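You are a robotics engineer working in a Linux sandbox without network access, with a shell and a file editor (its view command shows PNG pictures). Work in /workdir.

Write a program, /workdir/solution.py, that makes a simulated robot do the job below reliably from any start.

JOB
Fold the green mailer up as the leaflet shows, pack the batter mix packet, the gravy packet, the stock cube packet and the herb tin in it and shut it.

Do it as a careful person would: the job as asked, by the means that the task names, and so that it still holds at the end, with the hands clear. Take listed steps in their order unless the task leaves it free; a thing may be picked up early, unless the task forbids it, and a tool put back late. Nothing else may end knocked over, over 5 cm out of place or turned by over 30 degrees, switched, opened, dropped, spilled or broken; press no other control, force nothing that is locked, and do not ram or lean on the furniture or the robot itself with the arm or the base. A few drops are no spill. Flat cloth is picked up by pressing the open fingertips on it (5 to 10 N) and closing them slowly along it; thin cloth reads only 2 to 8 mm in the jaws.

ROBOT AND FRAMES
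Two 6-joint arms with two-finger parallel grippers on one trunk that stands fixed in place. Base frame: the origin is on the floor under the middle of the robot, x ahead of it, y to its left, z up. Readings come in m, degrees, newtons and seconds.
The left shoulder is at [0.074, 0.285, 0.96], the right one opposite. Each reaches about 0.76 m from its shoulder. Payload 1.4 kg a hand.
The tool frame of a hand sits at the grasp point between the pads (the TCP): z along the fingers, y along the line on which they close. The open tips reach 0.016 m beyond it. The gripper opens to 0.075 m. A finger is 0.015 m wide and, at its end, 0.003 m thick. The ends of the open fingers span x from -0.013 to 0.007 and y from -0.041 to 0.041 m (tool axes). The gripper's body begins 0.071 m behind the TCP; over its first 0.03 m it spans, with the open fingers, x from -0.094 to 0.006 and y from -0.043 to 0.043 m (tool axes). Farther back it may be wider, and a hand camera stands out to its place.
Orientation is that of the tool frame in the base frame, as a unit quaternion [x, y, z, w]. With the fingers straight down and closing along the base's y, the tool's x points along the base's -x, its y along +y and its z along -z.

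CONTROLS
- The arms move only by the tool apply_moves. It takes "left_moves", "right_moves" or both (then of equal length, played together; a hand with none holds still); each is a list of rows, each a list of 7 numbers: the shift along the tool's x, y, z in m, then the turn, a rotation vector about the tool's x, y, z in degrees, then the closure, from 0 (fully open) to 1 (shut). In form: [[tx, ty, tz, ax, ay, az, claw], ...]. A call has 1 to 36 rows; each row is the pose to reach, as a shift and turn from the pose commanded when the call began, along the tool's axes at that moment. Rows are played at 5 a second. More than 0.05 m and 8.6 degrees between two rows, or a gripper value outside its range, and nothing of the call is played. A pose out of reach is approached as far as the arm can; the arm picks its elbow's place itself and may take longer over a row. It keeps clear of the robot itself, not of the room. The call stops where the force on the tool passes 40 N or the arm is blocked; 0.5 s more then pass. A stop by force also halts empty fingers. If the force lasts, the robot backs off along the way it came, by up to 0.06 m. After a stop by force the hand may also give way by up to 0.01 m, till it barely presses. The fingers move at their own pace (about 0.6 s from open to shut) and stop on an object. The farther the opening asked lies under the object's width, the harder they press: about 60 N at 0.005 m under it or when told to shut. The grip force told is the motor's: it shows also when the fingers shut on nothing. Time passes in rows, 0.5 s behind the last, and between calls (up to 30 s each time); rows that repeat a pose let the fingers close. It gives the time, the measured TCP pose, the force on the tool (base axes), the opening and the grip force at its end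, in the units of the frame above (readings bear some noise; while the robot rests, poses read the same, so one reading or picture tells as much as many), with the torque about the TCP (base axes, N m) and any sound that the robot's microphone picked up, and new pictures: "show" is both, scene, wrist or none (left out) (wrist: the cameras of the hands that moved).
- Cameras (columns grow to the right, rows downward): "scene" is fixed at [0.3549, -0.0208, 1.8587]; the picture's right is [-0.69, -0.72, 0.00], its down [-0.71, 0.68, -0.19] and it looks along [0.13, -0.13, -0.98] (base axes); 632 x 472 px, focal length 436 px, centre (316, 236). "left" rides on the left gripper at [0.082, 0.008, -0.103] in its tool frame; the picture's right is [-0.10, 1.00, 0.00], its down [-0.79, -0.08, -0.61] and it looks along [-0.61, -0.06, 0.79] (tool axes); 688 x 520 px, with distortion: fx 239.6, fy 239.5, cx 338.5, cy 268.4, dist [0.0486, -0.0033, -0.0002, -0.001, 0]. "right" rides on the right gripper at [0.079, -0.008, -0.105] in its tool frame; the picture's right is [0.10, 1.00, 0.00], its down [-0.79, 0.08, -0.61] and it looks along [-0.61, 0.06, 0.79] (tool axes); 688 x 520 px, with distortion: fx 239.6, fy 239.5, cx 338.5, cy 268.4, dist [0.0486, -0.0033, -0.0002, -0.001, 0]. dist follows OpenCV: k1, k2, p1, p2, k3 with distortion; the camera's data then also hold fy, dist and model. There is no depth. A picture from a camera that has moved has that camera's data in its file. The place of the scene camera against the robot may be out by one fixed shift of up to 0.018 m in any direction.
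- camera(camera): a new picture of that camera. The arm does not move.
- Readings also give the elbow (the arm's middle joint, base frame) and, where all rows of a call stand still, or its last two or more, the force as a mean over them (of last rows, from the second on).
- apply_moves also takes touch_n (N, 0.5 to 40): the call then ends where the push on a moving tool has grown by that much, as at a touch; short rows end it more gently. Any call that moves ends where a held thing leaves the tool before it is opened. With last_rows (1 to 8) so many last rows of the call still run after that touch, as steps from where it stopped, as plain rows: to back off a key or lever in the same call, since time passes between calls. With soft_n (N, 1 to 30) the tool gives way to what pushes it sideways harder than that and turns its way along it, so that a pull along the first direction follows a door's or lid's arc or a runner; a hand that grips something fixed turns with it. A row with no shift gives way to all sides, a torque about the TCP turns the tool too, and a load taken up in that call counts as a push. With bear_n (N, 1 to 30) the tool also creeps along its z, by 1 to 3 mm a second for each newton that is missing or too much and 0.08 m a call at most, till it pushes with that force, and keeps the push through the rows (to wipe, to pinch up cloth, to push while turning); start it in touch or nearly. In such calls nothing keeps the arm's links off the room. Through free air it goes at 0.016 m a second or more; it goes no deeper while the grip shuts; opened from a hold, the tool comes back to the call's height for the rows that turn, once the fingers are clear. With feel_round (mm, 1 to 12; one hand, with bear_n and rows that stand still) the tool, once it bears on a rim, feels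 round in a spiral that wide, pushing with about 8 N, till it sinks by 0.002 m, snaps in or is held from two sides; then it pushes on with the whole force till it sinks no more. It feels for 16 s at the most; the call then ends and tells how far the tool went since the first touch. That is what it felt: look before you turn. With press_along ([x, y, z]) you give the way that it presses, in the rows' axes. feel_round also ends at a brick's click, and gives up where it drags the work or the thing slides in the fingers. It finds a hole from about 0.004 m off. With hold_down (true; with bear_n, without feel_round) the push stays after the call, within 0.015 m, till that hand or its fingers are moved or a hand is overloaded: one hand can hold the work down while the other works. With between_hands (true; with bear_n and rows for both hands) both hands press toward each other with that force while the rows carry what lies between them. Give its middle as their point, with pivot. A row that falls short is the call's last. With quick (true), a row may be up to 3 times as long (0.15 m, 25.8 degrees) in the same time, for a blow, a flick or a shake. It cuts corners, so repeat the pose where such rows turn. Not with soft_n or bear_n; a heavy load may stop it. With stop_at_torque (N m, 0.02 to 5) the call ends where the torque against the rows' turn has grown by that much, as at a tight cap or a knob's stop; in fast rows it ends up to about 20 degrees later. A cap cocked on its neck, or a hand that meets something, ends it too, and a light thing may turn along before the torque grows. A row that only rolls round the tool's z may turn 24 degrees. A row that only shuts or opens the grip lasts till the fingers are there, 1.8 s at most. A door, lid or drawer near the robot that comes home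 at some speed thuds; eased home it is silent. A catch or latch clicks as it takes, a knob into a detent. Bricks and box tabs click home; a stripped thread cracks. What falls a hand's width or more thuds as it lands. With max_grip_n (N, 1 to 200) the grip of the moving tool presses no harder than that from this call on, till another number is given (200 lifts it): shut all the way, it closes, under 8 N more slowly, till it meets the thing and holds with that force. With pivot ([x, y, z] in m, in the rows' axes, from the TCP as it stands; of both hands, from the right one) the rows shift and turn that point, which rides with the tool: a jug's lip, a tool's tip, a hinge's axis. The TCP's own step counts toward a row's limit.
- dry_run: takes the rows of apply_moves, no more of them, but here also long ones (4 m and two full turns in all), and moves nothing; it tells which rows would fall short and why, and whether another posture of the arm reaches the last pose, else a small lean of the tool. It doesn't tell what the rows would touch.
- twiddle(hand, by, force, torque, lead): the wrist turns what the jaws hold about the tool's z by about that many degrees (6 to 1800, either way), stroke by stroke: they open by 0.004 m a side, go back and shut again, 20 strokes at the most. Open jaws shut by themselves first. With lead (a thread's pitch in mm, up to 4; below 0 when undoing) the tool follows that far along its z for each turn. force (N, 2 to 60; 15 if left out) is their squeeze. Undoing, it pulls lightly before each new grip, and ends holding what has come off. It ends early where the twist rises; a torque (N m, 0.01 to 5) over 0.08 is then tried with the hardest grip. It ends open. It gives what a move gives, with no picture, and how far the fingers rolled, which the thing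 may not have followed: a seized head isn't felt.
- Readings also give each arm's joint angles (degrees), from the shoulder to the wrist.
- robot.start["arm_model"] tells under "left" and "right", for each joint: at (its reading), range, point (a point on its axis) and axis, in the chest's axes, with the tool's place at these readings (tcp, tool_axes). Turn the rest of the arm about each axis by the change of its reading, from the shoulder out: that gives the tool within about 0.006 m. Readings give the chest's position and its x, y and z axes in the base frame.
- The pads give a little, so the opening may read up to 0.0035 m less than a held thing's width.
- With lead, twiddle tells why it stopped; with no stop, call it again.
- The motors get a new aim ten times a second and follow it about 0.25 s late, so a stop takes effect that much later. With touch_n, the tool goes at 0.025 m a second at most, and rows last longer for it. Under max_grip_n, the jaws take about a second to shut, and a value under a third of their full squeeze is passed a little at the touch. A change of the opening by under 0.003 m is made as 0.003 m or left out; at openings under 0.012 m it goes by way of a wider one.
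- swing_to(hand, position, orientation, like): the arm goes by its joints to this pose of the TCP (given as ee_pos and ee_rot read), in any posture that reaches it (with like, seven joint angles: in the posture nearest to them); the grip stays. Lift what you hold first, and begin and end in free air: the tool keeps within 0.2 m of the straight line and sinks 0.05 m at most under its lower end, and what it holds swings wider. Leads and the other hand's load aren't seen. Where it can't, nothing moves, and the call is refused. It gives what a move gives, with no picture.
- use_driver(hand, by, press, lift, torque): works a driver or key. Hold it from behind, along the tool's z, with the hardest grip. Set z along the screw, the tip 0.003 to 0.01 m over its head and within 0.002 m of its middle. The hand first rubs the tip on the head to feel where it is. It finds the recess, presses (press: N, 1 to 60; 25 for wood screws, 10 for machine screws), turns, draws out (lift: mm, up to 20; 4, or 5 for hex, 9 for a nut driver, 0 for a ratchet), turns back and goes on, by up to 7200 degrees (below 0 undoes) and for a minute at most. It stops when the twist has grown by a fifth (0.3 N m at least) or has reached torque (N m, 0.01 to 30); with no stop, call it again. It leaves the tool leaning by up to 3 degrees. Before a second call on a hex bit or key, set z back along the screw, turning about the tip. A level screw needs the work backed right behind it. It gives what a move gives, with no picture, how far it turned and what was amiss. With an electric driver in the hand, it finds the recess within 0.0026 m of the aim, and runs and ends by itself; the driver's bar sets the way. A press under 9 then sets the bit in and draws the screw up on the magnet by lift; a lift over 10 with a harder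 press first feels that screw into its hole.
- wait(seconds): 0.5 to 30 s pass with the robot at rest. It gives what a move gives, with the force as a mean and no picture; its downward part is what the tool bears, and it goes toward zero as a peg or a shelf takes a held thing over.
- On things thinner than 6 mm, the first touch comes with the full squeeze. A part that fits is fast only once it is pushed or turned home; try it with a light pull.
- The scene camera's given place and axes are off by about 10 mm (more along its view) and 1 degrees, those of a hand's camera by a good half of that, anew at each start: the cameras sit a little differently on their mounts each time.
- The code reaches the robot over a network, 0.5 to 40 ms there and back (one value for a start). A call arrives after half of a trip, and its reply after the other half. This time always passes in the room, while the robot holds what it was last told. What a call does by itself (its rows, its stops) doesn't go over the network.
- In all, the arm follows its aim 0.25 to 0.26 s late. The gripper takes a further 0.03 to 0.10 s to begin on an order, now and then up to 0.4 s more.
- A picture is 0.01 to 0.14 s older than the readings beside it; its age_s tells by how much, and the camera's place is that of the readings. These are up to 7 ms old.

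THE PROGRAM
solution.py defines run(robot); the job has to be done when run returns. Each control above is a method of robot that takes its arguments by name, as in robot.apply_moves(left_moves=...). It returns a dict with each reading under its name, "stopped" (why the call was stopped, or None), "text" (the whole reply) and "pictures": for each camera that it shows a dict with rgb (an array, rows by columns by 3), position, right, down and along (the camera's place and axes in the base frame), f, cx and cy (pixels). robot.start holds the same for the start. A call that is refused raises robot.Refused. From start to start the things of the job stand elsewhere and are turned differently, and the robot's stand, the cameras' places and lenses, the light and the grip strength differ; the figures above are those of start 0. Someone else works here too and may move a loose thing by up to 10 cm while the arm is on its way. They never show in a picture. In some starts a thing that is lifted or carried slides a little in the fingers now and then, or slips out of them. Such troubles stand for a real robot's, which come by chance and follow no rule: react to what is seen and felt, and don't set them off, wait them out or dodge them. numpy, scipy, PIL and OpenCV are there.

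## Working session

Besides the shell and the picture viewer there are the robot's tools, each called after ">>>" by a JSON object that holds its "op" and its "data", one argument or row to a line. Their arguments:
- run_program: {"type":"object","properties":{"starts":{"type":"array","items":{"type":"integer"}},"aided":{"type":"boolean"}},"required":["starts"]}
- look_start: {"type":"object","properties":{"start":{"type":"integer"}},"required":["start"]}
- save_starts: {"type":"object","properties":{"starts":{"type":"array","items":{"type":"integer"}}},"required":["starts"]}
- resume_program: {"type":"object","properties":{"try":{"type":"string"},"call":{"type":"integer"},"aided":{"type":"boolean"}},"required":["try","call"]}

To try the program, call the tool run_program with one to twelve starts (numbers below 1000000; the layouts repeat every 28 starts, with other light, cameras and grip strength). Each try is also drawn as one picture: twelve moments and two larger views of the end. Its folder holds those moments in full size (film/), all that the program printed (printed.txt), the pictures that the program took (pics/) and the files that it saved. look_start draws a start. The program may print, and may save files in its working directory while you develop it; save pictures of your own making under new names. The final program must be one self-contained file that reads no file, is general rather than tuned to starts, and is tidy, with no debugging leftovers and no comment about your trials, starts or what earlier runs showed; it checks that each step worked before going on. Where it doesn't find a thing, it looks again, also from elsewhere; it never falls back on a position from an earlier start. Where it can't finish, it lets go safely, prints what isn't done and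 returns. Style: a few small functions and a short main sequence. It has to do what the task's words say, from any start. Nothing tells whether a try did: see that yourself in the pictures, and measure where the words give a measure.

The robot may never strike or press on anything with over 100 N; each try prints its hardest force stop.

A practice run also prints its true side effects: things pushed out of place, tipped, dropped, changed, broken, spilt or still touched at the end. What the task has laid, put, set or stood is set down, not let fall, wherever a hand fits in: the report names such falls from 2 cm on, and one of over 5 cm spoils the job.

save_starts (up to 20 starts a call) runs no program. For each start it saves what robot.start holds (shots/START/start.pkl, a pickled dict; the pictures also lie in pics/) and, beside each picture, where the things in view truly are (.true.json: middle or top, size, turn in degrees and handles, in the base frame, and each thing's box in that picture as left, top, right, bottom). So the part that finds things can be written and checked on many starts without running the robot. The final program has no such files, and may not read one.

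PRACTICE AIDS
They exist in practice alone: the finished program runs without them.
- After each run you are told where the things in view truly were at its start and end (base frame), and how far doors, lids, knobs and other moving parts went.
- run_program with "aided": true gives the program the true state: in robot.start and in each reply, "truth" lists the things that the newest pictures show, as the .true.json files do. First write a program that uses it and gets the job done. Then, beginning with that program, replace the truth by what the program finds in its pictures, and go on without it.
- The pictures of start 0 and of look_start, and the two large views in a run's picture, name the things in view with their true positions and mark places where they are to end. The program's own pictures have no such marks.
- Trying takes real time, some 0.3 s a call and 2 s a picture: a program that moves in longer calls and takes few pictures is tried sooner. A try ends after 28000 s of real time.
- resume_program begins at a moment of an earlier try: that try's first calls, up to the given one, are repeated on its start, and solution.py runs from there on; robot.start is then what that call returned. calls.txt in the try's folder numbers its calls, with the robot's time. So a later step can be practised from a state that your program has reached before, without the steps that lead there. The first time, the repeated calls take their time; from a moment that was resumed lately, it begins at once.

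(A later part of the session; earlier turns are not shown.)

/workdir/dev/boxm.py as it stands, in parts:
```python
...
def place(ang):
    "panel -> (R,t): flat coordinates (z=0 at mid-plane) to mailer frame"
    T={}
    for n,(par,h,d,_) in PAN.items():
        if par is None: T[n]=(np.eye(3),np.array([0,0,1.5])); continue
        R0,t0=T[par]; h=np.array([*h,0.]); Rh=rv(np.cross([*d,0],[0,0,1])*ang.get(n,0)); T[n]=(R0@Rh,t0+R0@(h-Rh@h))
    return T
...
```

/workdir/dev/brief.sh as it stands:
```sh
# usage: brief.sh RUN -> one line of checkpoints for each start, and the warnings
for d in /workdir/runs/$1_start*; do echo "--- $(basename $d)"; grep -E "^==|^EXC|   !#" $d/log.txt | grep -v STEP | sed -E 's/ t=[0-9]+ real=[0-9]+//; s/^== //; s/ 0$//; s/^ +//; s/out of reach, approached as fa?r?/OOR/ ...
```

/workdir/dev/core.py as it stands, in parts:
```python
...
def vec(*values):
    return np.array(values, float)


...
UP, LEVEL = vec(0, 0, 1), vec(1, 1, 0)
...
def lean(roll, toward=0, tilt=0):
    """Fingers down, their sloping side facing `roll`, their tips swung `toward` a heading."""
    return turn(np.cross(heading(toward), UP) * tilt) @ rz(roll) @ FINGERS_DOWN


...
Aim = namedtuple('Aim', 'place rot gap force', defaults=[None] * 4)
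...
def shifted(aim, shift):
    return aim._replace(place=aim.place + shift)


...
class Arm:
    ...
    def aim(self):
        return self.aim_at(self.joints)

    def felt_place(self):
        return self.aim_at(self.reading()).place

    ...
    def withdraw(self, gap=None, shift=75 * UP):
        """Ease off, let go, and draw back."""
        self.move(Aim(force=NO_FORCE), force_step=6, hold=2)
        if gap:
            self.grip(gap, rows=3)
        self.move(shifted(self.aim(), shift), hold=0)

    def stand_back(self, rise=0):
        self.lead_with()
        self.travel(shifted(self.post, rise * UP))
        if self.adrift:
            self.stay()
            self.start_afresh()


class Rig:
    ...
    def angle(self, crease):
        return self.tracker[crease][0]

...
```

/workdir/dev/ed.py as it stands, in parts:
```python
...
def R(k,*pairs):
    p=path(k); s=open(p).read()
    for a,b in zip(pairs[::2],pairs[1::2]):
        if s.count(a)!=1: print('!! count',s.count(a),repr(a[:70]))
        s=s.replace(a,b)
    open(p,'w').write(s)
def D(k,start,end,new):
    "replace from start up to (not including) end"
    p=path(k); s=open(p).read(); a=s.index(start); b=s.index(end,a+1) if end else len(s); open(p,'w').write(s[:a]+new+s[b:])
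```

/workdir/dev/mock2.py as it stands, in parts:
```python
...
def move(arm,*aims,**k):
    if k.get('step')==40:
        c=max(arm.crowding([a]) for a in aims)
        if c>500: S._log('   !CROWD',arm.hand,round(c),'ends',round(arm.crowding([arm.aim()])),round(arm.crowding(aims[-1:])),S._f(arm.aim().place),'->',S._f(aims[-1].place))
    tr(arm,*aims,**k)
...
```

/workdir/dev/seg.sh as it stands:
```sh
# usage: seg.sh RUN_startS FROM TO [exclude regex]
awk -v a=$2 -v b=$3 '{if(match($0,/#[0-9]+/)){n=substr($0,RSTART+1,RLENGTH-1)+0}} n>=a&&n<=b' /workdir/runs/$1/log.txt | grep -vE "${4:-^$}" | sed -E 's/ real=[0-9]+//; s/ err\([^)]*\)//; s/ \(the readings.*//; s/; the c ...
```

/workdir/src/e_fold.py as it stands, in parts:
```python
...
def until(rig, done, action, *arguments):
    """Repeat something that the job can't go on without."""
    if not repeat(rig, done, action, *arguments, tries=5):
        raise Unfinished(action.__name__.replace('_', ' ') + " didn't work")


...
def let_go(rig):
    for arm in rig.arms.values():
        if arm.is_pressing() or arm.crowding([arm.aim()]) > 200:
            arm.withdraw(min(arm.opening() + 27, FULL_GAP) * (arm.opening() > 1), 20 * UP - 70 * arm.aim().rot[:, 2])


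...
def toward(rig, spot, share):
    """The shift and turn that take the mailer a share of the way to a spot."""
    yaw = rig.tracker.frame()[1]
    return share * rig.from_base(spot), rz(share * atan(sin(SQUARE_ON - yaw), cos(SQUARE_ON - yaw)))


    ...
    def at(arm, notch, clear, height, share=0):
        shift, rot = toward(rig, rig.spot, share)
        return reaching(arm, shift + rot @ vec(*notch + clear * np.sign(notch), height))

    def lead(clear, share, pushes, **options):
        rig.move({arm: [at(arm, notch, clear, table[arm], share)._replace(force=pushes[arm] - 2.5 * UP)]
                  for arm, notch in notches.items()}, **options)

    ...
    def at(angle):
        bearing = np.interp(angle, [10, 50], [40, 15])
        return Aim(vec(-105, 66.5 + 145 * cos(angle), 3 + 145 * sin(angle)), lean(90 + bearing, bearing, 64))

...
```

```bash
cd /workdir; bash dev/brief.sh 125 28 | sed -E 's/!#[0-9]+ (L hand OOR|GAP)[^|]*\|//g'; bash dev/seg.sh 125_start101 20 42 ; bash dev/seg.sh 125_start101 84 165 'GAP|out of reach'
```

```text
--- 125_start101
#15 slide_blank|#40 raise_front|#40 lift_front_edge|#40 lift_lid|#40 pinch_up_wing|#97 lift_front_edge 1|#165 raise_back|
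--- 125_start35
#15 slide_blank|#46 slide_blank 1|#67 raise_front|#67 lift_front_edge|#67 lift_lid|#67 pinch_up_wing|#127 lift_front_edge 1|#195 raise_back|
--- 125_start74
#15 slide_blank|#35 raise_front|#35 lift_front_edge|#35 lift_lid|#35 pinch_up_wing|#92 lift_front_edge 1|#163 raise_back|
--- 125_start88
#15 slide_blank|#47 slide_blank 1|#69 raise_front|#69 lift_front_edge|#69 lift_lid|#69 pinch_up_wing|#129 lift_front_edge 1|#197 raise_back|
#20 LOOK slr 0.88 at(310 130 -77)
#23 touch_down l(-185 85 15) e(0 2 -1) F(-2 -1 1) g0 r(184 -81 15) e(-1 2 -1) F(0 1 0) g0 
#24 touch_down l(-185 83 1) e(0 0 1) F(1 0 8) g0 r(189 -89 -7) e(4 -6 -7) F(0 0 2) g0 
#25 lead l(-174 73 2) e(-3 4 -1) F(-1 2 2) g0 r(185 -83 -9) e(14 -14 0) F(2 -3 4) g0 
#26 lead l(-174 71 2) e(3 -18 -1) F(1 -2 4) g0 r(169 -69 -9) e(10 -6 -1) F(4 -2 3) g0 M+(-2 0 0 t0) 
#27 lead l(-184 123 3) e(-1 15 0) F(-1 -1 0) g0 r(142 -48 -9) e(-5 10 0) F(2 -2 2) g0 M+(-22 34 -5 t0) 
#28 lead l(-187 125 2) e(2 -3 -1) F(2 -1 4) g0 r(140 -48 -9) e(6 4 -1) F(4 -2 4) g0 M+(-2 0 0 t0) 
#29 lead l(-191 131 2) e(3 -16 -1) F(1 -3 4) g0 r(132 -52 -9) e(11 -6 -1) F(5 -2 4) g0 M+(-6 1 -1 t0) 
#30 lead l(-204 177 3) e(-5 11 0) F(-1 -1 2) g0 r(98 -39 -9) e(-10 0 -1) F(2 -3 3) g0 M+(-30 22 -6 t0) 
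#31 lead l(-204 183 3) e(-2 6 0) F(-1 -1 3) g0 r(95 -37 -9) e(-4 -2 -1) F(3 -3 3) g0 M+(-3 4 -1 t0) 
#32 lead l(-204 182 3) e(-2 5 0) F(-1 0 3) g0 r(96 -37 -9) e(-4 -2 -1) F(2 -3 3) g0 
#33 lead l(-204 181 3) e(-2 3 0) F(-1 0 4) g0 r(97 -37 -9) e(-2 -1 -1) F(2 -3 4) g0 
#34 lead l(-204 177 3) e(-2 0 0) F(-1 1 5) g0 r(100 -36 -9) e(0 0 -1) F(2 -2 2) g0 M+(2 -1 1 t0) 
#35 slide_blank l(-212 188 57) e(-3 -1 -3) F(0 0 -1) g0 r(109 -45 58) e(2 2 -2) F(-1 1 0) g0 M+(4 -4 1 t0) 
#40 LOOK slr 0.97 at(359 192 -88)
== #40 STEP fold the front wall t=59
== #40 raise_front 0 t=59
== #40 lift_front_edge 0 t=59
== #40 lift_lid 0 t=59
== #40 pinch_up_wing 0 t=59
#42 LOOK l 0.95 d(-2 -2 0)
#97 LOOK slr 0.95 at(359 191 -87)
== #97 lift_front_edge 1 t=150
#99 LOOK l 0.95 d(0 2 1)
#101 LOOK r 0.93 d(1 2 2)
     #102 r(92 104 31) e(4 -4 -7) F(1 -2 0) g0
     #103 r(80 114 11) e(0 -1 -2) F(2 -2 1) g0 M+(0 8 0 t27)
#103 bear_down r(80 114 11) e(0 -1 -2) F(2 -2 1) g0 M+(0 0 0 t27) 
     #104 r(78 117 12) e(-2 2 6) F(1 -1 1) g0 M+(0 0 0 t27)
     #105 r(80 114 3) e(0 -1 0) F(2 -1 3) g0 M+(0 0 0 t27)
     #106 r(80 114 2) e(0 -1 -1) F(3 -3 5) g0 M+(0 0 0 t27)
#106 bear_down r(80 114 2) e(0 -1 -1) F(3 -3 5) g0 M+(0 0 0 t27) 
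     #107 r(81 114 2) e(1 -1 -1) F(3 -4 3) g0 M+(0 0 0 t27)
#107 bear_down r(81 114 2) e(1 -1 -1) F(3 -4 3) g0 M+(0 0 0 t27) 
     #108 l(-29 -130 74) e(0 -2 1) F(0 1 1) g75 r(81 114 2) e(1 -1 -1) F(3 -2 4) g0 M+(0 0 0 t27)
     #109 l(-34 -122 43) e(-4 -4 -2) F(-1 1 1) g75 r(81 114 2) e(1 -1 -1) F(2 -2 5) g0 M+(0 0 0 t27)
     #110 l(-35 -117 13) e(-5 -4 -1) F(0 -1 1) g75 r(80 115 2) e(0 0 -1) F(2 -2 4) g0 M+(-2 -1 -1 t21) B=21
     #111 l(-26 -107 5) e(4 5 1) F(1 0 0) g75 r(80 115 2) e(0 0 -1) F(2 -2 4) g0 M+(0 0 0 t20)
#111 lift_front_edge l(-26 -107 5) e(4 5 1) F(1 0 0) g75 M+(0 0 0 t20) 
     #112 r(79 115 3) e(-1 0 0) F(1 -1 2) g0 M+(0 0 0 t20)
#112 withdraw<lift_front_edge r(79 115 3) e(-1 0 0) F(1 -1 2) g0 M+(0 0 0 t20) 
     #113 r(78 120 83) e(-2 5 5) F(1 0 -1) g0 M+(0 0 0 t20)
#113 withdraw<lift_front_edge r(78 120 83) e(-2 5 5) F(1 0 -1) g0 M+(0 0 0 t20) 
     #114 r(47 -10 71) e(2 0 -2) F(2 -1 1) g0 M+(0 0 0 t20)
#114 lift_front_edge r(47 -10 71) e(2 0 -2) F(2 -1 1) g0 M+(0 0 0 t20) 
     #115 r(47 -11 26) e(2 -1 -2) F(-1 0 1) g0 M+(0 -3 0 t13)
     #116 r(44 -11 15) e(-1 -1 2) F(1 -1 2) g0 M+(-1 -1 -1 t8) F=4
#116 bear_down r(44 -11 15) e(-1 -1 2) F(1 -1 2) g0 M+(0 0 0 t8) 
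     #117 r(42 -11 13) e(-3 -1 6) F(3 -2 4) g0 M+(-2 2 -1 t7)
     #118 r(41 -10 8) e(-4 0 5) F(1 -2 5) g0 M+(-1 1 0 t4) F=6
     #119 r(42 -10 5) e(-3 0 2) F(1 0 6) g0 M+(0 0 0 t3)
#119 bear_down r(42 -10 5) e(-3 0 2) F(1 0 6) g0 M+(0 0 0 t3) 
     #120 r(47 -14 -6) e(2 -4 -9) F(0 0 21) g0 F=14
#120 bear_down r(47 -14 -6) e(2 -4 -9) F(0 0 21) g0 
     #121 l(-25 -113 2) e(5 -1 -3) F(0 -5 -1) g75 r(47 -14 -6) e(2 -4 -9) F(1 0 22) g0
     #122 l(-28 -97 28) e(2 8 3) F(1 -4 -4) g75 r(46 -12 -7) e(1 -2 -10) F(0 -1 20) g0 M+(0 4 -2 t0) F=40
     #123 l(-27 -78 45) e(3 14 2) F(0 -3 -3) g75 r(46 -12 -7) e(1 -2 -10) F(0 -1 21) g0 F=65
     #124 l(-27 -76 50) e(3 4 0) F(0 -4 -2) g75 r(46 -12 -7) e(1 -2 -10) F(-2 0 21) g0 F=69
     #125 l(-28 -76 50) e(2 4 1) F(0 -5 -2) g75 r(46 -12 -7) e(1 -2 -10) F(-1 0 21) g0
#125 lift_front_edge l(-28 -76 50) e(2 4 1) F(0 -5 -2) g75 
     #126 l(-27 -123 85) e(3 2 -1) F(0 0 -1) g75 r(46 -12 -7) e(1 -2 -10) F(1 0 20) g0 F=34
#126 lift_front_edge l(-27 -123 85) e(3 2 -1) F(0 0 -1) g75 
     #127 r(41 -9 2) e(-4 1 -1) F(1 1 4) g0
     #128 r(43 -10 84) e(-2 0 6) F(1 0 -1) g0
#133 LOOK slr 0.89 at(368 197 -92) F~33/34
#135 LOOK r 0.95 d(2 3 0)
     #136 r(39 30 31) e(5 -4 -6) F(2 -2 0) g0
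     #137 r(22 33 13) e(0 0 0) F(2 -2 0) g0
#137 bear_down r(22 33 13) e(0 0 0) F(2 -2 0) g0 
     #138 r(20 36 9) e(-2 3 3) F(2 -3 1) g0
     #139 r(21 34 3) e(-1 1 0) F(2 -2 2) g0
     #140 r(21 34 3) e(-1 1 0) F(1 -1 2) g0
#140 bear_down r(21 34 3) e(-1 1 0) F(1 -1 2) g0 
     #141 r(25 30 -6) e(3 -3 -9) F(0 1 20) g0
#141 bear_down r(25 30 -6) e(3 -3 -9) F(0 1 20) g0 
#143 LOOK l 1.00 d(0 0 0)
#145 raise_front l(-30 -132 25) e(0 -1 -1) F(-1 0 0) g75 
#146 raise_front l(-27 -115 26) e(3 5 0) F(3 -9 4) g75 F=38 
#156 raise_front l(-32 -20 28) e(-2 0 -1) F(0 -7 12) g75 F=154 LFe=-51 RFe=-51 
#158 raise_front l(-27 -92 98) e(1 1 -3) F(0 0 -1) g75 F=89 LFe=-31 RFe=-29 
#160 withdraw<raise_front r(16 40 84) e(-4 7 6) F(0 0 0) g0 M+(0 1 0 t8) 
#161 travel<stand_back l(-169 -12 168) e(1 -2 -2) F(2 -1 0) g0 M+(0 4 0 t22) 
#162 travel<stand_back r(199 -38 152) e(-1 2 2) F(-1 1 1) g0 M+(0 0 0 t22) 
#165 LOOK slr 0.38 0.38 at(383 198 -92) F~109/89 LFe~-39/-31 RFe~-17/-29 M+(0 0 0 t22)
== #165 STEP fold the back wall t=250
== #165 raise_back 0 t=250
```

```bash
cd /workdir; bash dev/seg.sh 125_start88 20 47 | awk 'NR<5||NR%3==0||/LOOK/'; bash dev/seg.sh 125_start35 20 46 | awk 'NR<5||NR%3==0||/LOOK/'; for s in 74 88 35; do grep -E "LOOK.* F~" runs/125_start$s/log.txt | head -1 | cut -c1-80; done
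```

```text
#20 LOOK slr 0.77 at(297 80 -41)
#23 touch_down l(-113 276 15) e(1 1 -1) F(-1 0 1) g0 r(186 -82 15) e(1 1 -1) F(1 0 2) g0 
#24 touch_down l(-116 272 -2) e(-2 -3 -2) F(1 1 7) g0 r(185 -83 3) e(0 0 3) F(-1 0 10) g0 
#25 lead l(-110 267 -2) e(-10 6 0) F(-4 3 5) g0 r(177 -78 4) e(6 -9 -1) F(2 -5 4) g0 
#27 lead l(-35 308 0) e(30 16 1) F(-3 0 1) g0 r(159 -65 4) e(-2 5 0) F(2 0 2) g0 M+(1 37 -11 t0) 
#30 lead l(-37 310 -2) e(-26 -21 0) F(-5 -2 7) g0 r(140 -75 4) e(0 -5 0) F(2 0 1) g0 M+(-8 -3 -1 t0) 
#33 lead l(38 363 3) e(-6 6 4) F(1 5 6) g0 r(115 -73 5) e(1 -10 0) F(1 -7 1) g0 M+(-5 -1 -1 t0) 
#36 lead l(106 370 5) e(8 -5 7) F(-4 -1 5) g0 r(77 -45 5) e(-6 7 1) F(0 -6 3) g0 M+(-16 19 -4 t0) 
#39 lead l(130 378 6) e(-2 -2 8) F(-6 -2 7) g0 r(65 -35 6) e(4 7 1) F(1 -2 4) g0 
#42 slide_blank l(132 392 52) e(-1 -2 -8) F(-1 -1 -1) g0 r(63 -57 56) e(3 -2 -4) F(-1 2 0) g0 
#47 LOOK slr 0.96 at(361 188 -79)
#20 LOOK slr 0.92 at(459 277 -141)
#23 touch_down l(-187 -82 16) e(-2 1 0) F(0 0 1) g0 r(182 82 17) e(-3 -1 1) F(0 -1 1) g0 
#24 touch_down l(-182 -83 1) e(3 0 1) F(0 -2 9) g0 r(187 83 4) e(2 0 4) F(1 0 9) g0 
#25 lead l(-181 -79 2) e(-10 -10 0) F(-4 -2 3) g0 r(186 78 5) e(15 9 -1) F(5 3 8) g0 
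#27 lead l(-148 -83 1) e(-7 5 -1) F(-5 1 2) g0 r(175 89 7) e(-4 -9 1) F(0 0 3) g0 M+(11 1 3 t0) 
#30 lead l(-92 -109 -1) e(-4 4 -3) F(-4 1 0) g0 r(184 134 7) e(1 -2 1) F(-3 -2 3) g0 M+(10 3 2 t0) 
#33 lead l(-30 -138 -1) e(0 -6 -3) F(-5 0 1) g0 r(187 169 6) e(5 -1 0) F(-1 0 2) g0 M+(9 -9 4 t0) 
#36 lead l(35 -143 -2) e(2 0 -4) F(-3 1 0) g0 r(177 197 7) e(2 1 0) F(-2 -1 2) g0 M+(12 -3 3 t0) 
#39 lead l(65 -146 -1) e(-2 1 -3) F(-1 0 0) g0 r(167 208 8) e(-4 1 2) F(-1 0 1) g0 
#46 LOOK slr 0.98 at(376 171 -99)
#128 LOOK slr 0.47 0.47 at(371 228 -89) err(-10 9 2) F~42/37 B~21/8 M+(0 0 0 t6)
#165 LOOK slr 0.93 at(386 185 -90) err(-6 7 1) F~35/35
#163 LOOK slr 0.94 at(395 191 -93) err(8 6 1) F~29/31
```

```bash
cd /workdir; bash dev/seg.sh 125_start35 25 67 | cut -c1-120 | grep -v ==
```

```text
#25 lead l(-181 -79 2) e(-10 -10 0) F(-4 -2 3) g0 r(186 78 5) e(15 9 -1) F(5 3 8) g0 
#26 lead l(-165 -77 2) e(-8 2 -1) F(-3 0 2) g0 r(185 82 5) e(10 -1 -1) F(3 0 5) g0 M+(9 3 2 t0) 
#27 lead l(-148 -83 1) e(-7 5 -1) F(-5 1 2) g0 r(175 89 7) e(-4 -9 1) F(0 0 3) g0 M+(11 1 3 t0) 
#28 lead l(-115 -101 0) e(9 -4 -2) F(-5 1 5) g0 r(170 114 9) e(-11 3 2) F(-2 -1 1) g0 M+(19 -4 8 t0) 
#29 lead l(-104 -105 0) e(2 1 -3) F(-4 1 1) g0 r(173 121 8) e(-9 -3 2) F(-2 -2 2) g0 M+(7 -1 2 t0) 
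#30 lead l(-92 -109 -1) e(-4 4 -3) F(-4 1 0) g0 r(184 134 7) e(1 -2 1) F(-3 -2 3) g0 M+(10 3 2 t0) 
#31 lead l(-68 -119 -1) e(2 0 -3) F(-3 2 2) g0 r(191 149 6) e(7 1 0) F(-4 -3 3) g0 M+(12 -2 3 t0) 
#32 lead l(-53 -125 -1) e(-3 1 -3) F(-3 2 0) g0 r(189 165 6) e(6 6 0) F(-1 0 0) g0 M+(7 -2 2 t0) 
#33 lead l(-30 -138 -1) e(0 -6 -3) F(-5 0 1) g0 r(187 169 6) e(5 -1 0) F(-1 0 2) g0 M+(9 -9 4 t0) 
#34 lead l(-8 -140 -2) e(1 -4 -4) F(-2 0 2) g0 r(173 180 8) e(-7 0 2) F(-1 -1 0) g0 M+(10 -1 5 t0) 
#35 lead l(11 -138 -1) e(-1 3 -4) F(-3 0 0) g0 r(170 188 8) e(-8 0 2) F(0 0 0) g0 M+(13 1 3 t0) 
#36 lead l(35 -143 -2) e(2 0 -4) F(-3 1 0) g0 r(177 197 7) e(2 1 0) F(-2 -1 2) g0 M+(12 -3 3 t0) 
#37 lead l(60 -149 -1) e(5 -3 -3) F(-2 0 0) g0 r(177 202 6) e(5 -2 0) F(-1 0 3) g0 M+(10 -8 4 t0) 
#38 lead l(63 -146 0) e(-3 1 -3) F(-1 0 0) g0 r(175 205 7) e(4 -1 0) F(-1 -1 0) g0 M+(3 1 1 t0) 
#39 lead l(65 -146 -1) e(-2 1 -3) F(-1 0 0) g0 r(167 208 8) e(-4 1 2) F(-1 0 1) g0 
#40 lead l(65 -146 -1) e(-1 1 -3) F(-1 1 0) g0 r(167 208 8) e(-4 1 1) F(-2 0 0) g0 
#41 slide_blank l(70 -162 58) e(2 0 -2) F(0 1 -1) g0 r(170 219 55) e(1 -2 -5) F(0 0 -1) g0 
#46 LOOK slr 0.98 at(376 171 -99)
#51 LOOK slr 0.93 at(376 172 -99)
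#54 touch_down l(-183 85 15) e(2 2 -1) F(1 -1 1) g0 r(185 -83 15) e(0 0 -1) F(1 0 1) g0 
#55 touch_down l(-183 82 0) e(2 -1 0) F(0 0 7) g0 r(188 -85 2) e(3 -2 2) F(0 -1 9) g0 
#56 lead l(-177 79 1) e(-6 10 0) F(-3 4 3) g0 r(182 -77 2) e(11 -8 -1) F(5 -4 4) g0 
#57 lead l(-180 66 1) e(2 8 0) F(0 4 2) g0 r(177 -53 3) e(6 -4 -1) F(3 -4 3) g0 M+(-1 3 3 t0) 
#58 lead l(-187 56 0) e(2 6 0) F(-1 5 2) g0 r(178 -35 2) e(7 -1 -1) F(5 -3 3) g0 M+(-2 4 5 t0) 
#59 lead l(-194 39 1) e(-5 -11 0) F(-1 2 -1) g0 r(173 -32 2) e(3 2 -1) F(5 -3 3) g0 M+(-8 -5 3 t0) 
#60 lead l(-196 37 1) e(-7 -12 0) F(-2 0 -1) g0 r(171 -31 2) e(0 3 -1) F(5 -1 2) g0 M+(-2 -1 1 t0) 
#61 lead l(-196 42 0) e(-7 -8 -1) F(-3 -1 2) g0 r(171 -31 2) e(0 3 -1) F(4 -2 2) g0 M+(0 2 0 t0) 
#62 slide_blank l(-199 57 55) e(2 -1 -5) F(0 0 -1) g0 r(186 -41 57) e(5 1 -3) F(-1 1 -1) g0 M+(1 2 -1 t0) 
#67 LOOK slr 0.97 at(381 184 -88)
```

```bash
cd /workdir/dev; python3 - <<'E'
from ed import *
D('e','    def lead(clear, share','    notches = min(','''    def lead(share, **options):
        rot = toward(rig, rig.spot, share)[1]
        rig.move({arm: [shifted(at(arm, notch, 0, table[arm], share), ahead[arm])._replace(
            force=rot @ vec(*-1.5 * np.sign(notch), -2.5))] for arm, notch in notches.items()}, **options)

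''')
D('e','    pushes = {arm: -1.5','    rig.move({arm: [at(arm, notch, 4, 12','''    ahead = dict.fromkeys(notches, vec(0, 0, 0))
    lead(0, step=5)
    way = max(np.linalg.norm(at(arm, notch, 0, 0, 1).place[:2] - notch) for arm, notch in notches.items())
    for share in np.minimum(np.arange(20, way + 70, 20) / way, 1):
        lead(share, step=7, hold=0)
        for arm in notches:
            ahead[arm] = np.clip(0.4 * ahead[arm] + 0.5 * (arm.aim().place - arm.felt_place()) * LEVEL, -20, 20)
''')
R('e','''    until(rig, lambda: rig.angle('back') > 16, lift_lid)
    let_go(rig)
''','''    until(rig, lambda: rig.angle('back') > 26, lift_lid)
    let_go(rig)
    rig.right.stand_back()
''','''    arm.move(Aim(vec(-30, -120, 55), at(25, 0).rot), at(25, 0), step=12, track=3)
    rig.right.withdraw()
    rig.right.move(shifted(on_floor, 70 * UP))
''','''    rig.right.withdraw()
    arm.move(Aim(vec(-30, -120, 55), at(25, 0).rot), at(25, 0), step=12, track=3)
    rig.right.move(shifted(on_floor, 70 * UP))
''',"range(6, 67 + 6 * effort, 6)","range(6, 79 + 6 * effort, 6)",
"arm.move(at(50), at(35), at(20), Aim(at(20).place + vec(-80, -20, 0)), hold=0)","arm.move(at(60), at(45), at(28), Aim(at(28).place + vec(-80, -20, 0)), hold=0)",
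"Aim(vec(-30, -140, 100), lean(0, 90, 15)","Aim(vec(-30, -140, 110), lean(0, 90, 15)")
E
cd ..; bash dev/mk.sh "STOP=r'fold_flaps|slide_blank 3|lift_front_edge 2|raise_back 2'"; grep -n "lift_lid(rig" -A22 src/e_fold.py | head -5; python3 dev/mock2.py 0 | tail -12
```

```text
236:def lift_lid(rig, effort):
237-    """Slip a finger under the lifted wing and swing the lid up once, so that it stays off the table."""
238-    def at(angle):
239-        bearing = np.interp(angle, [10, 50], [40, 15])
240-        return Aim(vec(-105, 66.5 + 145 * cos(angle), 3 + 145 * sin(angle)), lean(90 + bearing, bearing, 64))
EXC Unfinished("lift lid didn't work") [('raise_front', 1249), ('repeat', 1961), ('repeat', 979), ('lift_front_edge', 1219)]
mock done 124 calls 40 pictures 209 s
```

```bash
cd /workdir; bash dev/seg.sh 123_start86 286 353 'press_on|withdraw|grip'
```

```text
#288 LOOK slr 0.80 at(394 179 -88) LFe~88/88 LBe~92/92 RFe~95/92
== #288 STEP fold the side walls t=407
== #288 fold_side right 0 t=407
== #288 crease_side right 0 t=407
#290 LOOK l 0.90 d(0 1 0)
#296 LOOK r 0.93 d(3 -6 2)
#298 crease_side r(263 -33 8) e(1 2 -2) F(0 -1 1) g0 
#301 tip_up l(-43 -57 86) e(-1 -4 1) F(0 -2 -1) g2 M+(0 -4 1 t21) 
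#303 crease_side r(226 -36 8) e(4 -1 -1) F(3 -2 2) g0 M+(-3 -3 0 t21) 
#304 crease_side r(220 -34 25) e(1 1 0) F(1 0 -2) g0 l(-46 -83 40) e(-5 -8 -2) F(-1 0 12) g2 M+(-1 -4 1 t0) F=90 RO=12 RT=7 RI=6 
#311 crease_side r(134 -7 107) e(1 2 0) F(1 0 -1) g30 RO=80 
#312 crease_side r(252 -29 128) e(2 1 -2) F(0 -1 -1) g0 RO=39 RT=1 RI=1 
#315 LOOK sr 0.69 at(386 184 -86) RBe~101/93 RO~41/39
== #315 set_back right 0 t=449
#317 LOOK r 0.94 d(-1 -1 0)
#319 set_back r(120 124 121) e(-1 3 0) F(2 -4 1) g0 
#324 set_back r(121 80 129) e(0 0 0) F(-1 1 0) g0 
#325 set_back r(203 97 143) e(2 5 -1) F(0 3 1) g0 B=88 
#328 LOOK sr 0.69 at(386 184 -86) B~90/88 RBe~100/93
== #328 set_back right 1 t=464
#330 LOOK r 0.93 d(-1 -1 1)
#332 set_back r(129 39 127) e(9 6 0) F(4 -2 1) g0 M+(-2 1 1 t0) 
#336 set_back r(118 62 131) e(-3 -1 1) F(1 -2 0) g0 M+(-1 2 1 t0) 
#337 set_back r(203 50 140) e(3 4 -5) F(-1 3 0) g0 B=77 
#340 LOOK sr 0.77 at(389 186 -85) B~79/77 RBe~100/93
== #340 set_back right 2 t=478
#342 LOOK r 0.93 d(-1 -1 0)
#344 set_back r(122 112 122) e(0 -2 -2) F(1 -4 -1) g0 
#349 set_back r(121 74 130) e(0 1 1) F(-1 2 0) g0 
#350 set_back r(203 98 142) e(2 4 -2) F(0 4 0) g0 B=88 
#353 LOOK sr 0.68 at(388 186 -85) B~90/88
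== #353 set_back right 3 t=493
```

```bash
cd /workdir; for d in runs/123_start*; do awk '/== .*set_back/{f=1; printf "%s%s: ", $4,$5} f&&/LOOK s/{match($0,/ B~[^ ]*/); printf "%s | ", substr($0,RSTART,RLENGTH); f=0}' $d/log.txt; echo -n " B: "; awk '/STEP fold the ears/{f=1} /STEP pack/{exit} f' $d/log.txt | grep -oE " B=[0-9]+|fold_side (left|right) 0" | sed 's/fold_side//; s/ B=/ /' | tr -d '\n'; echo; done | grep -v '^ B: $'
```

```text
right0:  B~88/89 |  B:  77 right 0 89 left 0 86 89
right0:  B~90/89 |  B:  77 75 right 0 89 left 0 86 88
right0:  B~89/89 |  B:  88 86 75 right 0 89 left 0 85 88
right0:  B~89/88 |  B:  81 79 right 0 88 left 0 85 88
right0:  B~89/89 |  B:  75 right 0 89 left 0 86 88
right0:  B~90/89 |  B:  76 right 0 89 left 0 86 88
right0:  B~89/88 |  B:  88 86 75 right 0 88 left 0 87 89
right0:  B~90/88 | right1:  B~79/77 | right2:  B~90/88 | right3:  B:  88 85 75 right 0 88 77 88
```

```bash
cd /workdir; ITEMS=1 bash dev/seg.sh 123_start66 468 614 'press_on|withdraw|grip|GAP|out of reach|lower' | cut -c1-150
```

```text
#468 FIND r herb  0.83/0.76 at(261 303 23 104)
== #468 pack_item gravy 0 t=638
#470 FIND r gravy 0.89/0.80 at(307 179 24 18)
== #470 carry_mailer 0 t=640
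#473 LOOK l 0.89 d(-1 1 0)
#487 carry_mailer l(97 -63 43) e(0 0 0) F(-1 -1 -1) g2 M+(133 5 1 t1) 
#495 LOOK slr 0.75 at(376 67 -90)
#497 LOOK r 0.71 d(1 1 -1)
#499 FIND r gravy 0.90/0.81 at(175 168 24 17)
#500 travel<close_in r(169 162 62) e(1 -1 -6) F(-1 4 0) g59 M+(3 18 9 t10) IK!9
#501 FIND r gravy 0.07/0.08
#502 travel<stand_back l(-170 -13 167) e(0 -3 -3) F(1 -2 -1) g0 M+(0 0 0 t10) 
#503 travel<stand_back r(200 -38 150) e(0 2 0) F(0 1 1) g0 M+(13 14 11 t0) IK!7
#506 LOOK slr 0.15 0.83 at(412 61 -70)
== #506 pack_item gravy 1 t=695
#508 FIND r gravy 0.85/0.75 at(206 63 24 -2)
== #508 carry_mailer 0 t=700
#511 LOOK l 0.84 d(-1 2 0)
#522 carry_mailer l(-80 -87 44) e(-3 -3 0) F(0 1 -1) g2 M+(-4 -45 -20 t1) 
#530 LOOK slr 0.78 at(370 67 -91)
#532 LOOK r 0.72 d(0 0 0)
#533 travel<search r(346 54 185) e(0 0 -5) F(0 1 0) g75 IK!2
#534 FIND r gravy 0.85/0.77 at(174 174 24 19)
#536 FIND r gravy 0.67/0.62 at(165 168 24 21)
#538 FIND r gravy 0.62/0.66 at(164 171 24 23)
#547 pick_up r(163 172 6) e(-1 1 -1) F(1 -2 3) g59 
#549 pick_up r(167 167 51) e(3 -4 -12) F(0 0 -1) g41 gravy(532 -105 58 112 2) 
#550 travel<carry_in r(166 -12 107) e(2 -2 -3) F(0 0 0) g41 M+(14 -13 -9 t0) Lid=1 gravy(349 -93 114 -91 14) IK!3
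#551 travel<carry_in r(64 6 103) e(1 -4 -6) F(2 -1 0) g41 B=90 gravy(367 9 109 -90 14) 
#568 LOOK slr 0.77 at(371 50 -93)
#570 LOOK r 0.72 d(1 2 0)
#570 FIND r gravy 0.87/0.72 at(21 34 24 2)
PACK #570 gravy True true(19 34 12 y2 t0)
== #570 pack_item batte 0 t=787
#572 FIND r batte 0.95/0.84 at(176 116 25 28)
#574 FIND r batte 0.84/0.85 at(172 114 25 28)
#583 pick_up r(173 117 10) e(2 3 -1) F(3 3 4) g66 
#585 pick_up r(171 109 59) e(-1 -5 -7) F(1 -1 -1) g47 batte(466 -130 63 115 1) 
#586 travel<carry_in r(173 -8 113) e(2 2 3) F(3 -3 4) g47 M+(-21 -21 -11 t0) batte(346 -123 118 86 24) gravy(378 47 14 -100 0) 
#587 travel<carry_in r(-14 -20 109) e(2 2 -3) F(3 -2 0) g47 M+(-187 -37 2 t0) batte(346 65 113 87 24) gravy(382 239 13 -99 0) 
   !#590 stopped stopped in row 1 (right hand): the force on the tool passed its limit at 44 N
#591 pack_item r(-46 4 104) e(6 -4 -11) F(1 0 -2) g47 batte(371 95 106 84 20) 
#592 travel<pack_item r(176 109 107) e(5 -4 -8) F(0 -4 -1) g47 batte(466 -133 111 116 1) 
#606 travel<stand_back l(-168 -14 167) e(2 -4 -3) F(1 -2 0) g0 M+(0 1 0 t4) gravy(388 281 15 -94 4) 
#608 travel<stand_back r(201 -41 153) e(1 -1 3) F(0 2 1) g16 M+(0 0 0 t4) 
#612 LOOK slr 0.05 0.82 at(363 304 -98) M+(0 0 0 t4)
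PACK #612 batte False true(422 169 9 y32 t0)
== #612 pack_item batte 1 t=839
```

```bash
cd /workdir; ITEMS=1 bash dev/seg.sh 123_start68 486 745 'press_on|withdraw|grip|GAP|out of reach|LOOK [lr] |stand_back' | grep -E "==|!|M\+|LOOK|FIND r (stock|herb)|PACK|draw|pick_up|lower" | cut -c1-150 | awk 'NR>12'
```

```text
PACK #547 gravy True true(34 32 12 y-4 t0)
== #547 pack_item stock 0 t=739
#549 FIND r stock 0.96/0.89 at(281 168 22 20)
#551 FIND r stock 0.86/0.82 at(272 163 22 20)
#553 FIND r stock 0.87/0.83 at(270 163 22 20)
#556 lower r(265 159 39) e(0 0 -2) F(1 -2 0) g51 
#561 lower r(271 163 5) e(1 0 1) F(-1 3 8) g51 
#562 pick_up r(271 163 6) e(1 0 -1) F(-2 2 4) g51 
#564 pick_up r(274 159 53) e(4 -4 -9) F(1 -1 -1) g33 stock(530 -70 60 109 1) 
#570 lower r(-31 32 43) e(-3 3 7) F(4 -2 0) g33 stock(400 238 49 -84 27) 
   !#573 stopped stopped in row 1 (right hand): the force on the tool passed its limit at 40 N
#573 lower r(-41 34 28) e(0 0 0) F(-1 0 1) g33 M+(8 -1 0 t0) RT=84 RI=95 gravy(401 159 13 92 0) stock(400 249 33 -84 25) 
#579 lower r(265 161 43) e(-1 2 1) F(1 -1 0) g33 stock(535 -64 50 110 7) 
#584 lower r(269 164 5) e(-2 1 1) F(0 -2 3) g33 stock(536 -65 15 110 5) 
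#594 LOOK slr 0.80 at(368 198 -90)
PACK #594 stock False true(264 168 12 y20 t0)
== #594 pack_item stock 1 t=806
#596 FIND r stock 0.00/0.00
#598 FIND r stock 0.96/0.92 at(277 157 22 20)
#600 FIND r stock 0.88/0.82 at(260 160 22 20)
#602 FIND r stock 0.95/0.79 at(272 168 22 20)
#604 FIND r stock 0.89/0.82 at(264 163 22 20)
#607 lower r(259 161 40) e(0 1 -1) F(1 0 1) g51 
#612 lower r(264 158 5) e(0 -5 1) F(3 -6 5) g51 
#613 pick_up r(264 159 6) e(0 -4 -1) F(-3 1 4) g51 
#615 pick_up r(267 161 55) e(3 -2 -7) F(1 0 -2) g33 stock(529 -70 61 109 1) 
#621 lower r(-32 31 42) e(-3 2 5) F(2 -1 1) g33 stock(399 229 46 -85 27) 
#626 lower r(-44 36 14) e(0 1 10) F(5 -4 8) g33 stock(405 240 19 -89 15) 
#634 LOOK slr 0.80 at(366 189 -91)
#636 FIND r stock 0.95/0.86 at(-42 28 22 0)
PACK #636 stock True true(-39 30 11 y-4 t0)
== #636 pack_item batte 0 t=875
== #638 carry_mailer 0 t=878
#652 carry_mailer l(6 -68 43) e(-1 -3 -1) F(-1 0 -2) g2 M+(42 -2 3 t1) gravy(404 107 14 93 1) stock(397 189 13 -92 1) 
#660 LOOK slr 0.78 at(368 149 -90)
#669 lower r(265 28 40) e(1 -1 -2) F(-1 0 0) g66 
#674 lower r(270 30 5) e(0 0 1) F(-2 0 4) g66 
#675 pick_up r(270 30 6) e(1 0 -1) F(-1 0 2) g66 
#677 pick_up r(272 26 59) e(3 -4 -4) F(-1 1 -1) g47 batte(393 -114 67 109 1) 
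#683 lower r(-30 -20 41) e(-3 2 1) F(3 -2 -1) g47 batte(348 169 46 -90 9) 
#688 lower r(-40 -20 8) e(-3 2 4) F(4 -2 3) g47 batte(349 178 15 -90 1) 
#696 LOOK slr 0.82 at(363 149 -90)
PACK #698 batte True true(-29 -16 13 y-1 t0)
== #698 pack_item herb  0 t=964
#700 FIND r herb  0.81/0.82 at(208 242 23 9)
== #700 carry_mailer 0 t=967
#716 carry_mailer l(43 -62 43) e(0 1 -1) F(-3 -2 1) g2 M+(80 5 0 t1) batte(353 98 15 -90 1) gravy(408 27 14 94 1) stock(408 110 14 -87 1) herb (616 -4
#724 LOOK slr 0.74 at(372 68 -89)
#728 FIND r herb  0.86/0.83 at(128 238 23 19)
#729 travel<close_in r(130 236 64) e(2 0 -2) F(1 0 1) g27 M+(0 -2 -1 t0) Lid=4 RW=3 small(511 -92 6 113 0) 
#730 FIND r herb  0.89/0.85 at(127 240 23 19)
   !#731 the right forearm leant on something, up 
   !#732 the right forearm leant on something, up 
   !#733 the right forearm leant on something, up 
#733 lower r(122 255 62) e(-3 7 18) F(0 -2 3) g0 M+(-4 0 0 t0) Lid=-1 batte(352 102 14 -91 0) gravy(406 31 14 93 0) stock(407 114 13 -88 0) 
   !#734 stopped stopped in row 2 (right hand): the arm was blocked (forearm on something outside)
   !#734 the right forearm leant on something, up 
#734 lower r(123 271 70) e(0 0 0) F(0 -1 0) g0 Lid=-5 RW=-1 
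   !#735 the right forearm leant on something, up 
   !#736 the right forearm leant on something, up 
#743 LOOK slr 0.73 at(367 71 -92)
== #743 pack_item herb  1 t=1024
#745 FIND r herb  0.86/0.85 at(125 239 23 22)
== #745 carry_mailer 0 t=1029
```

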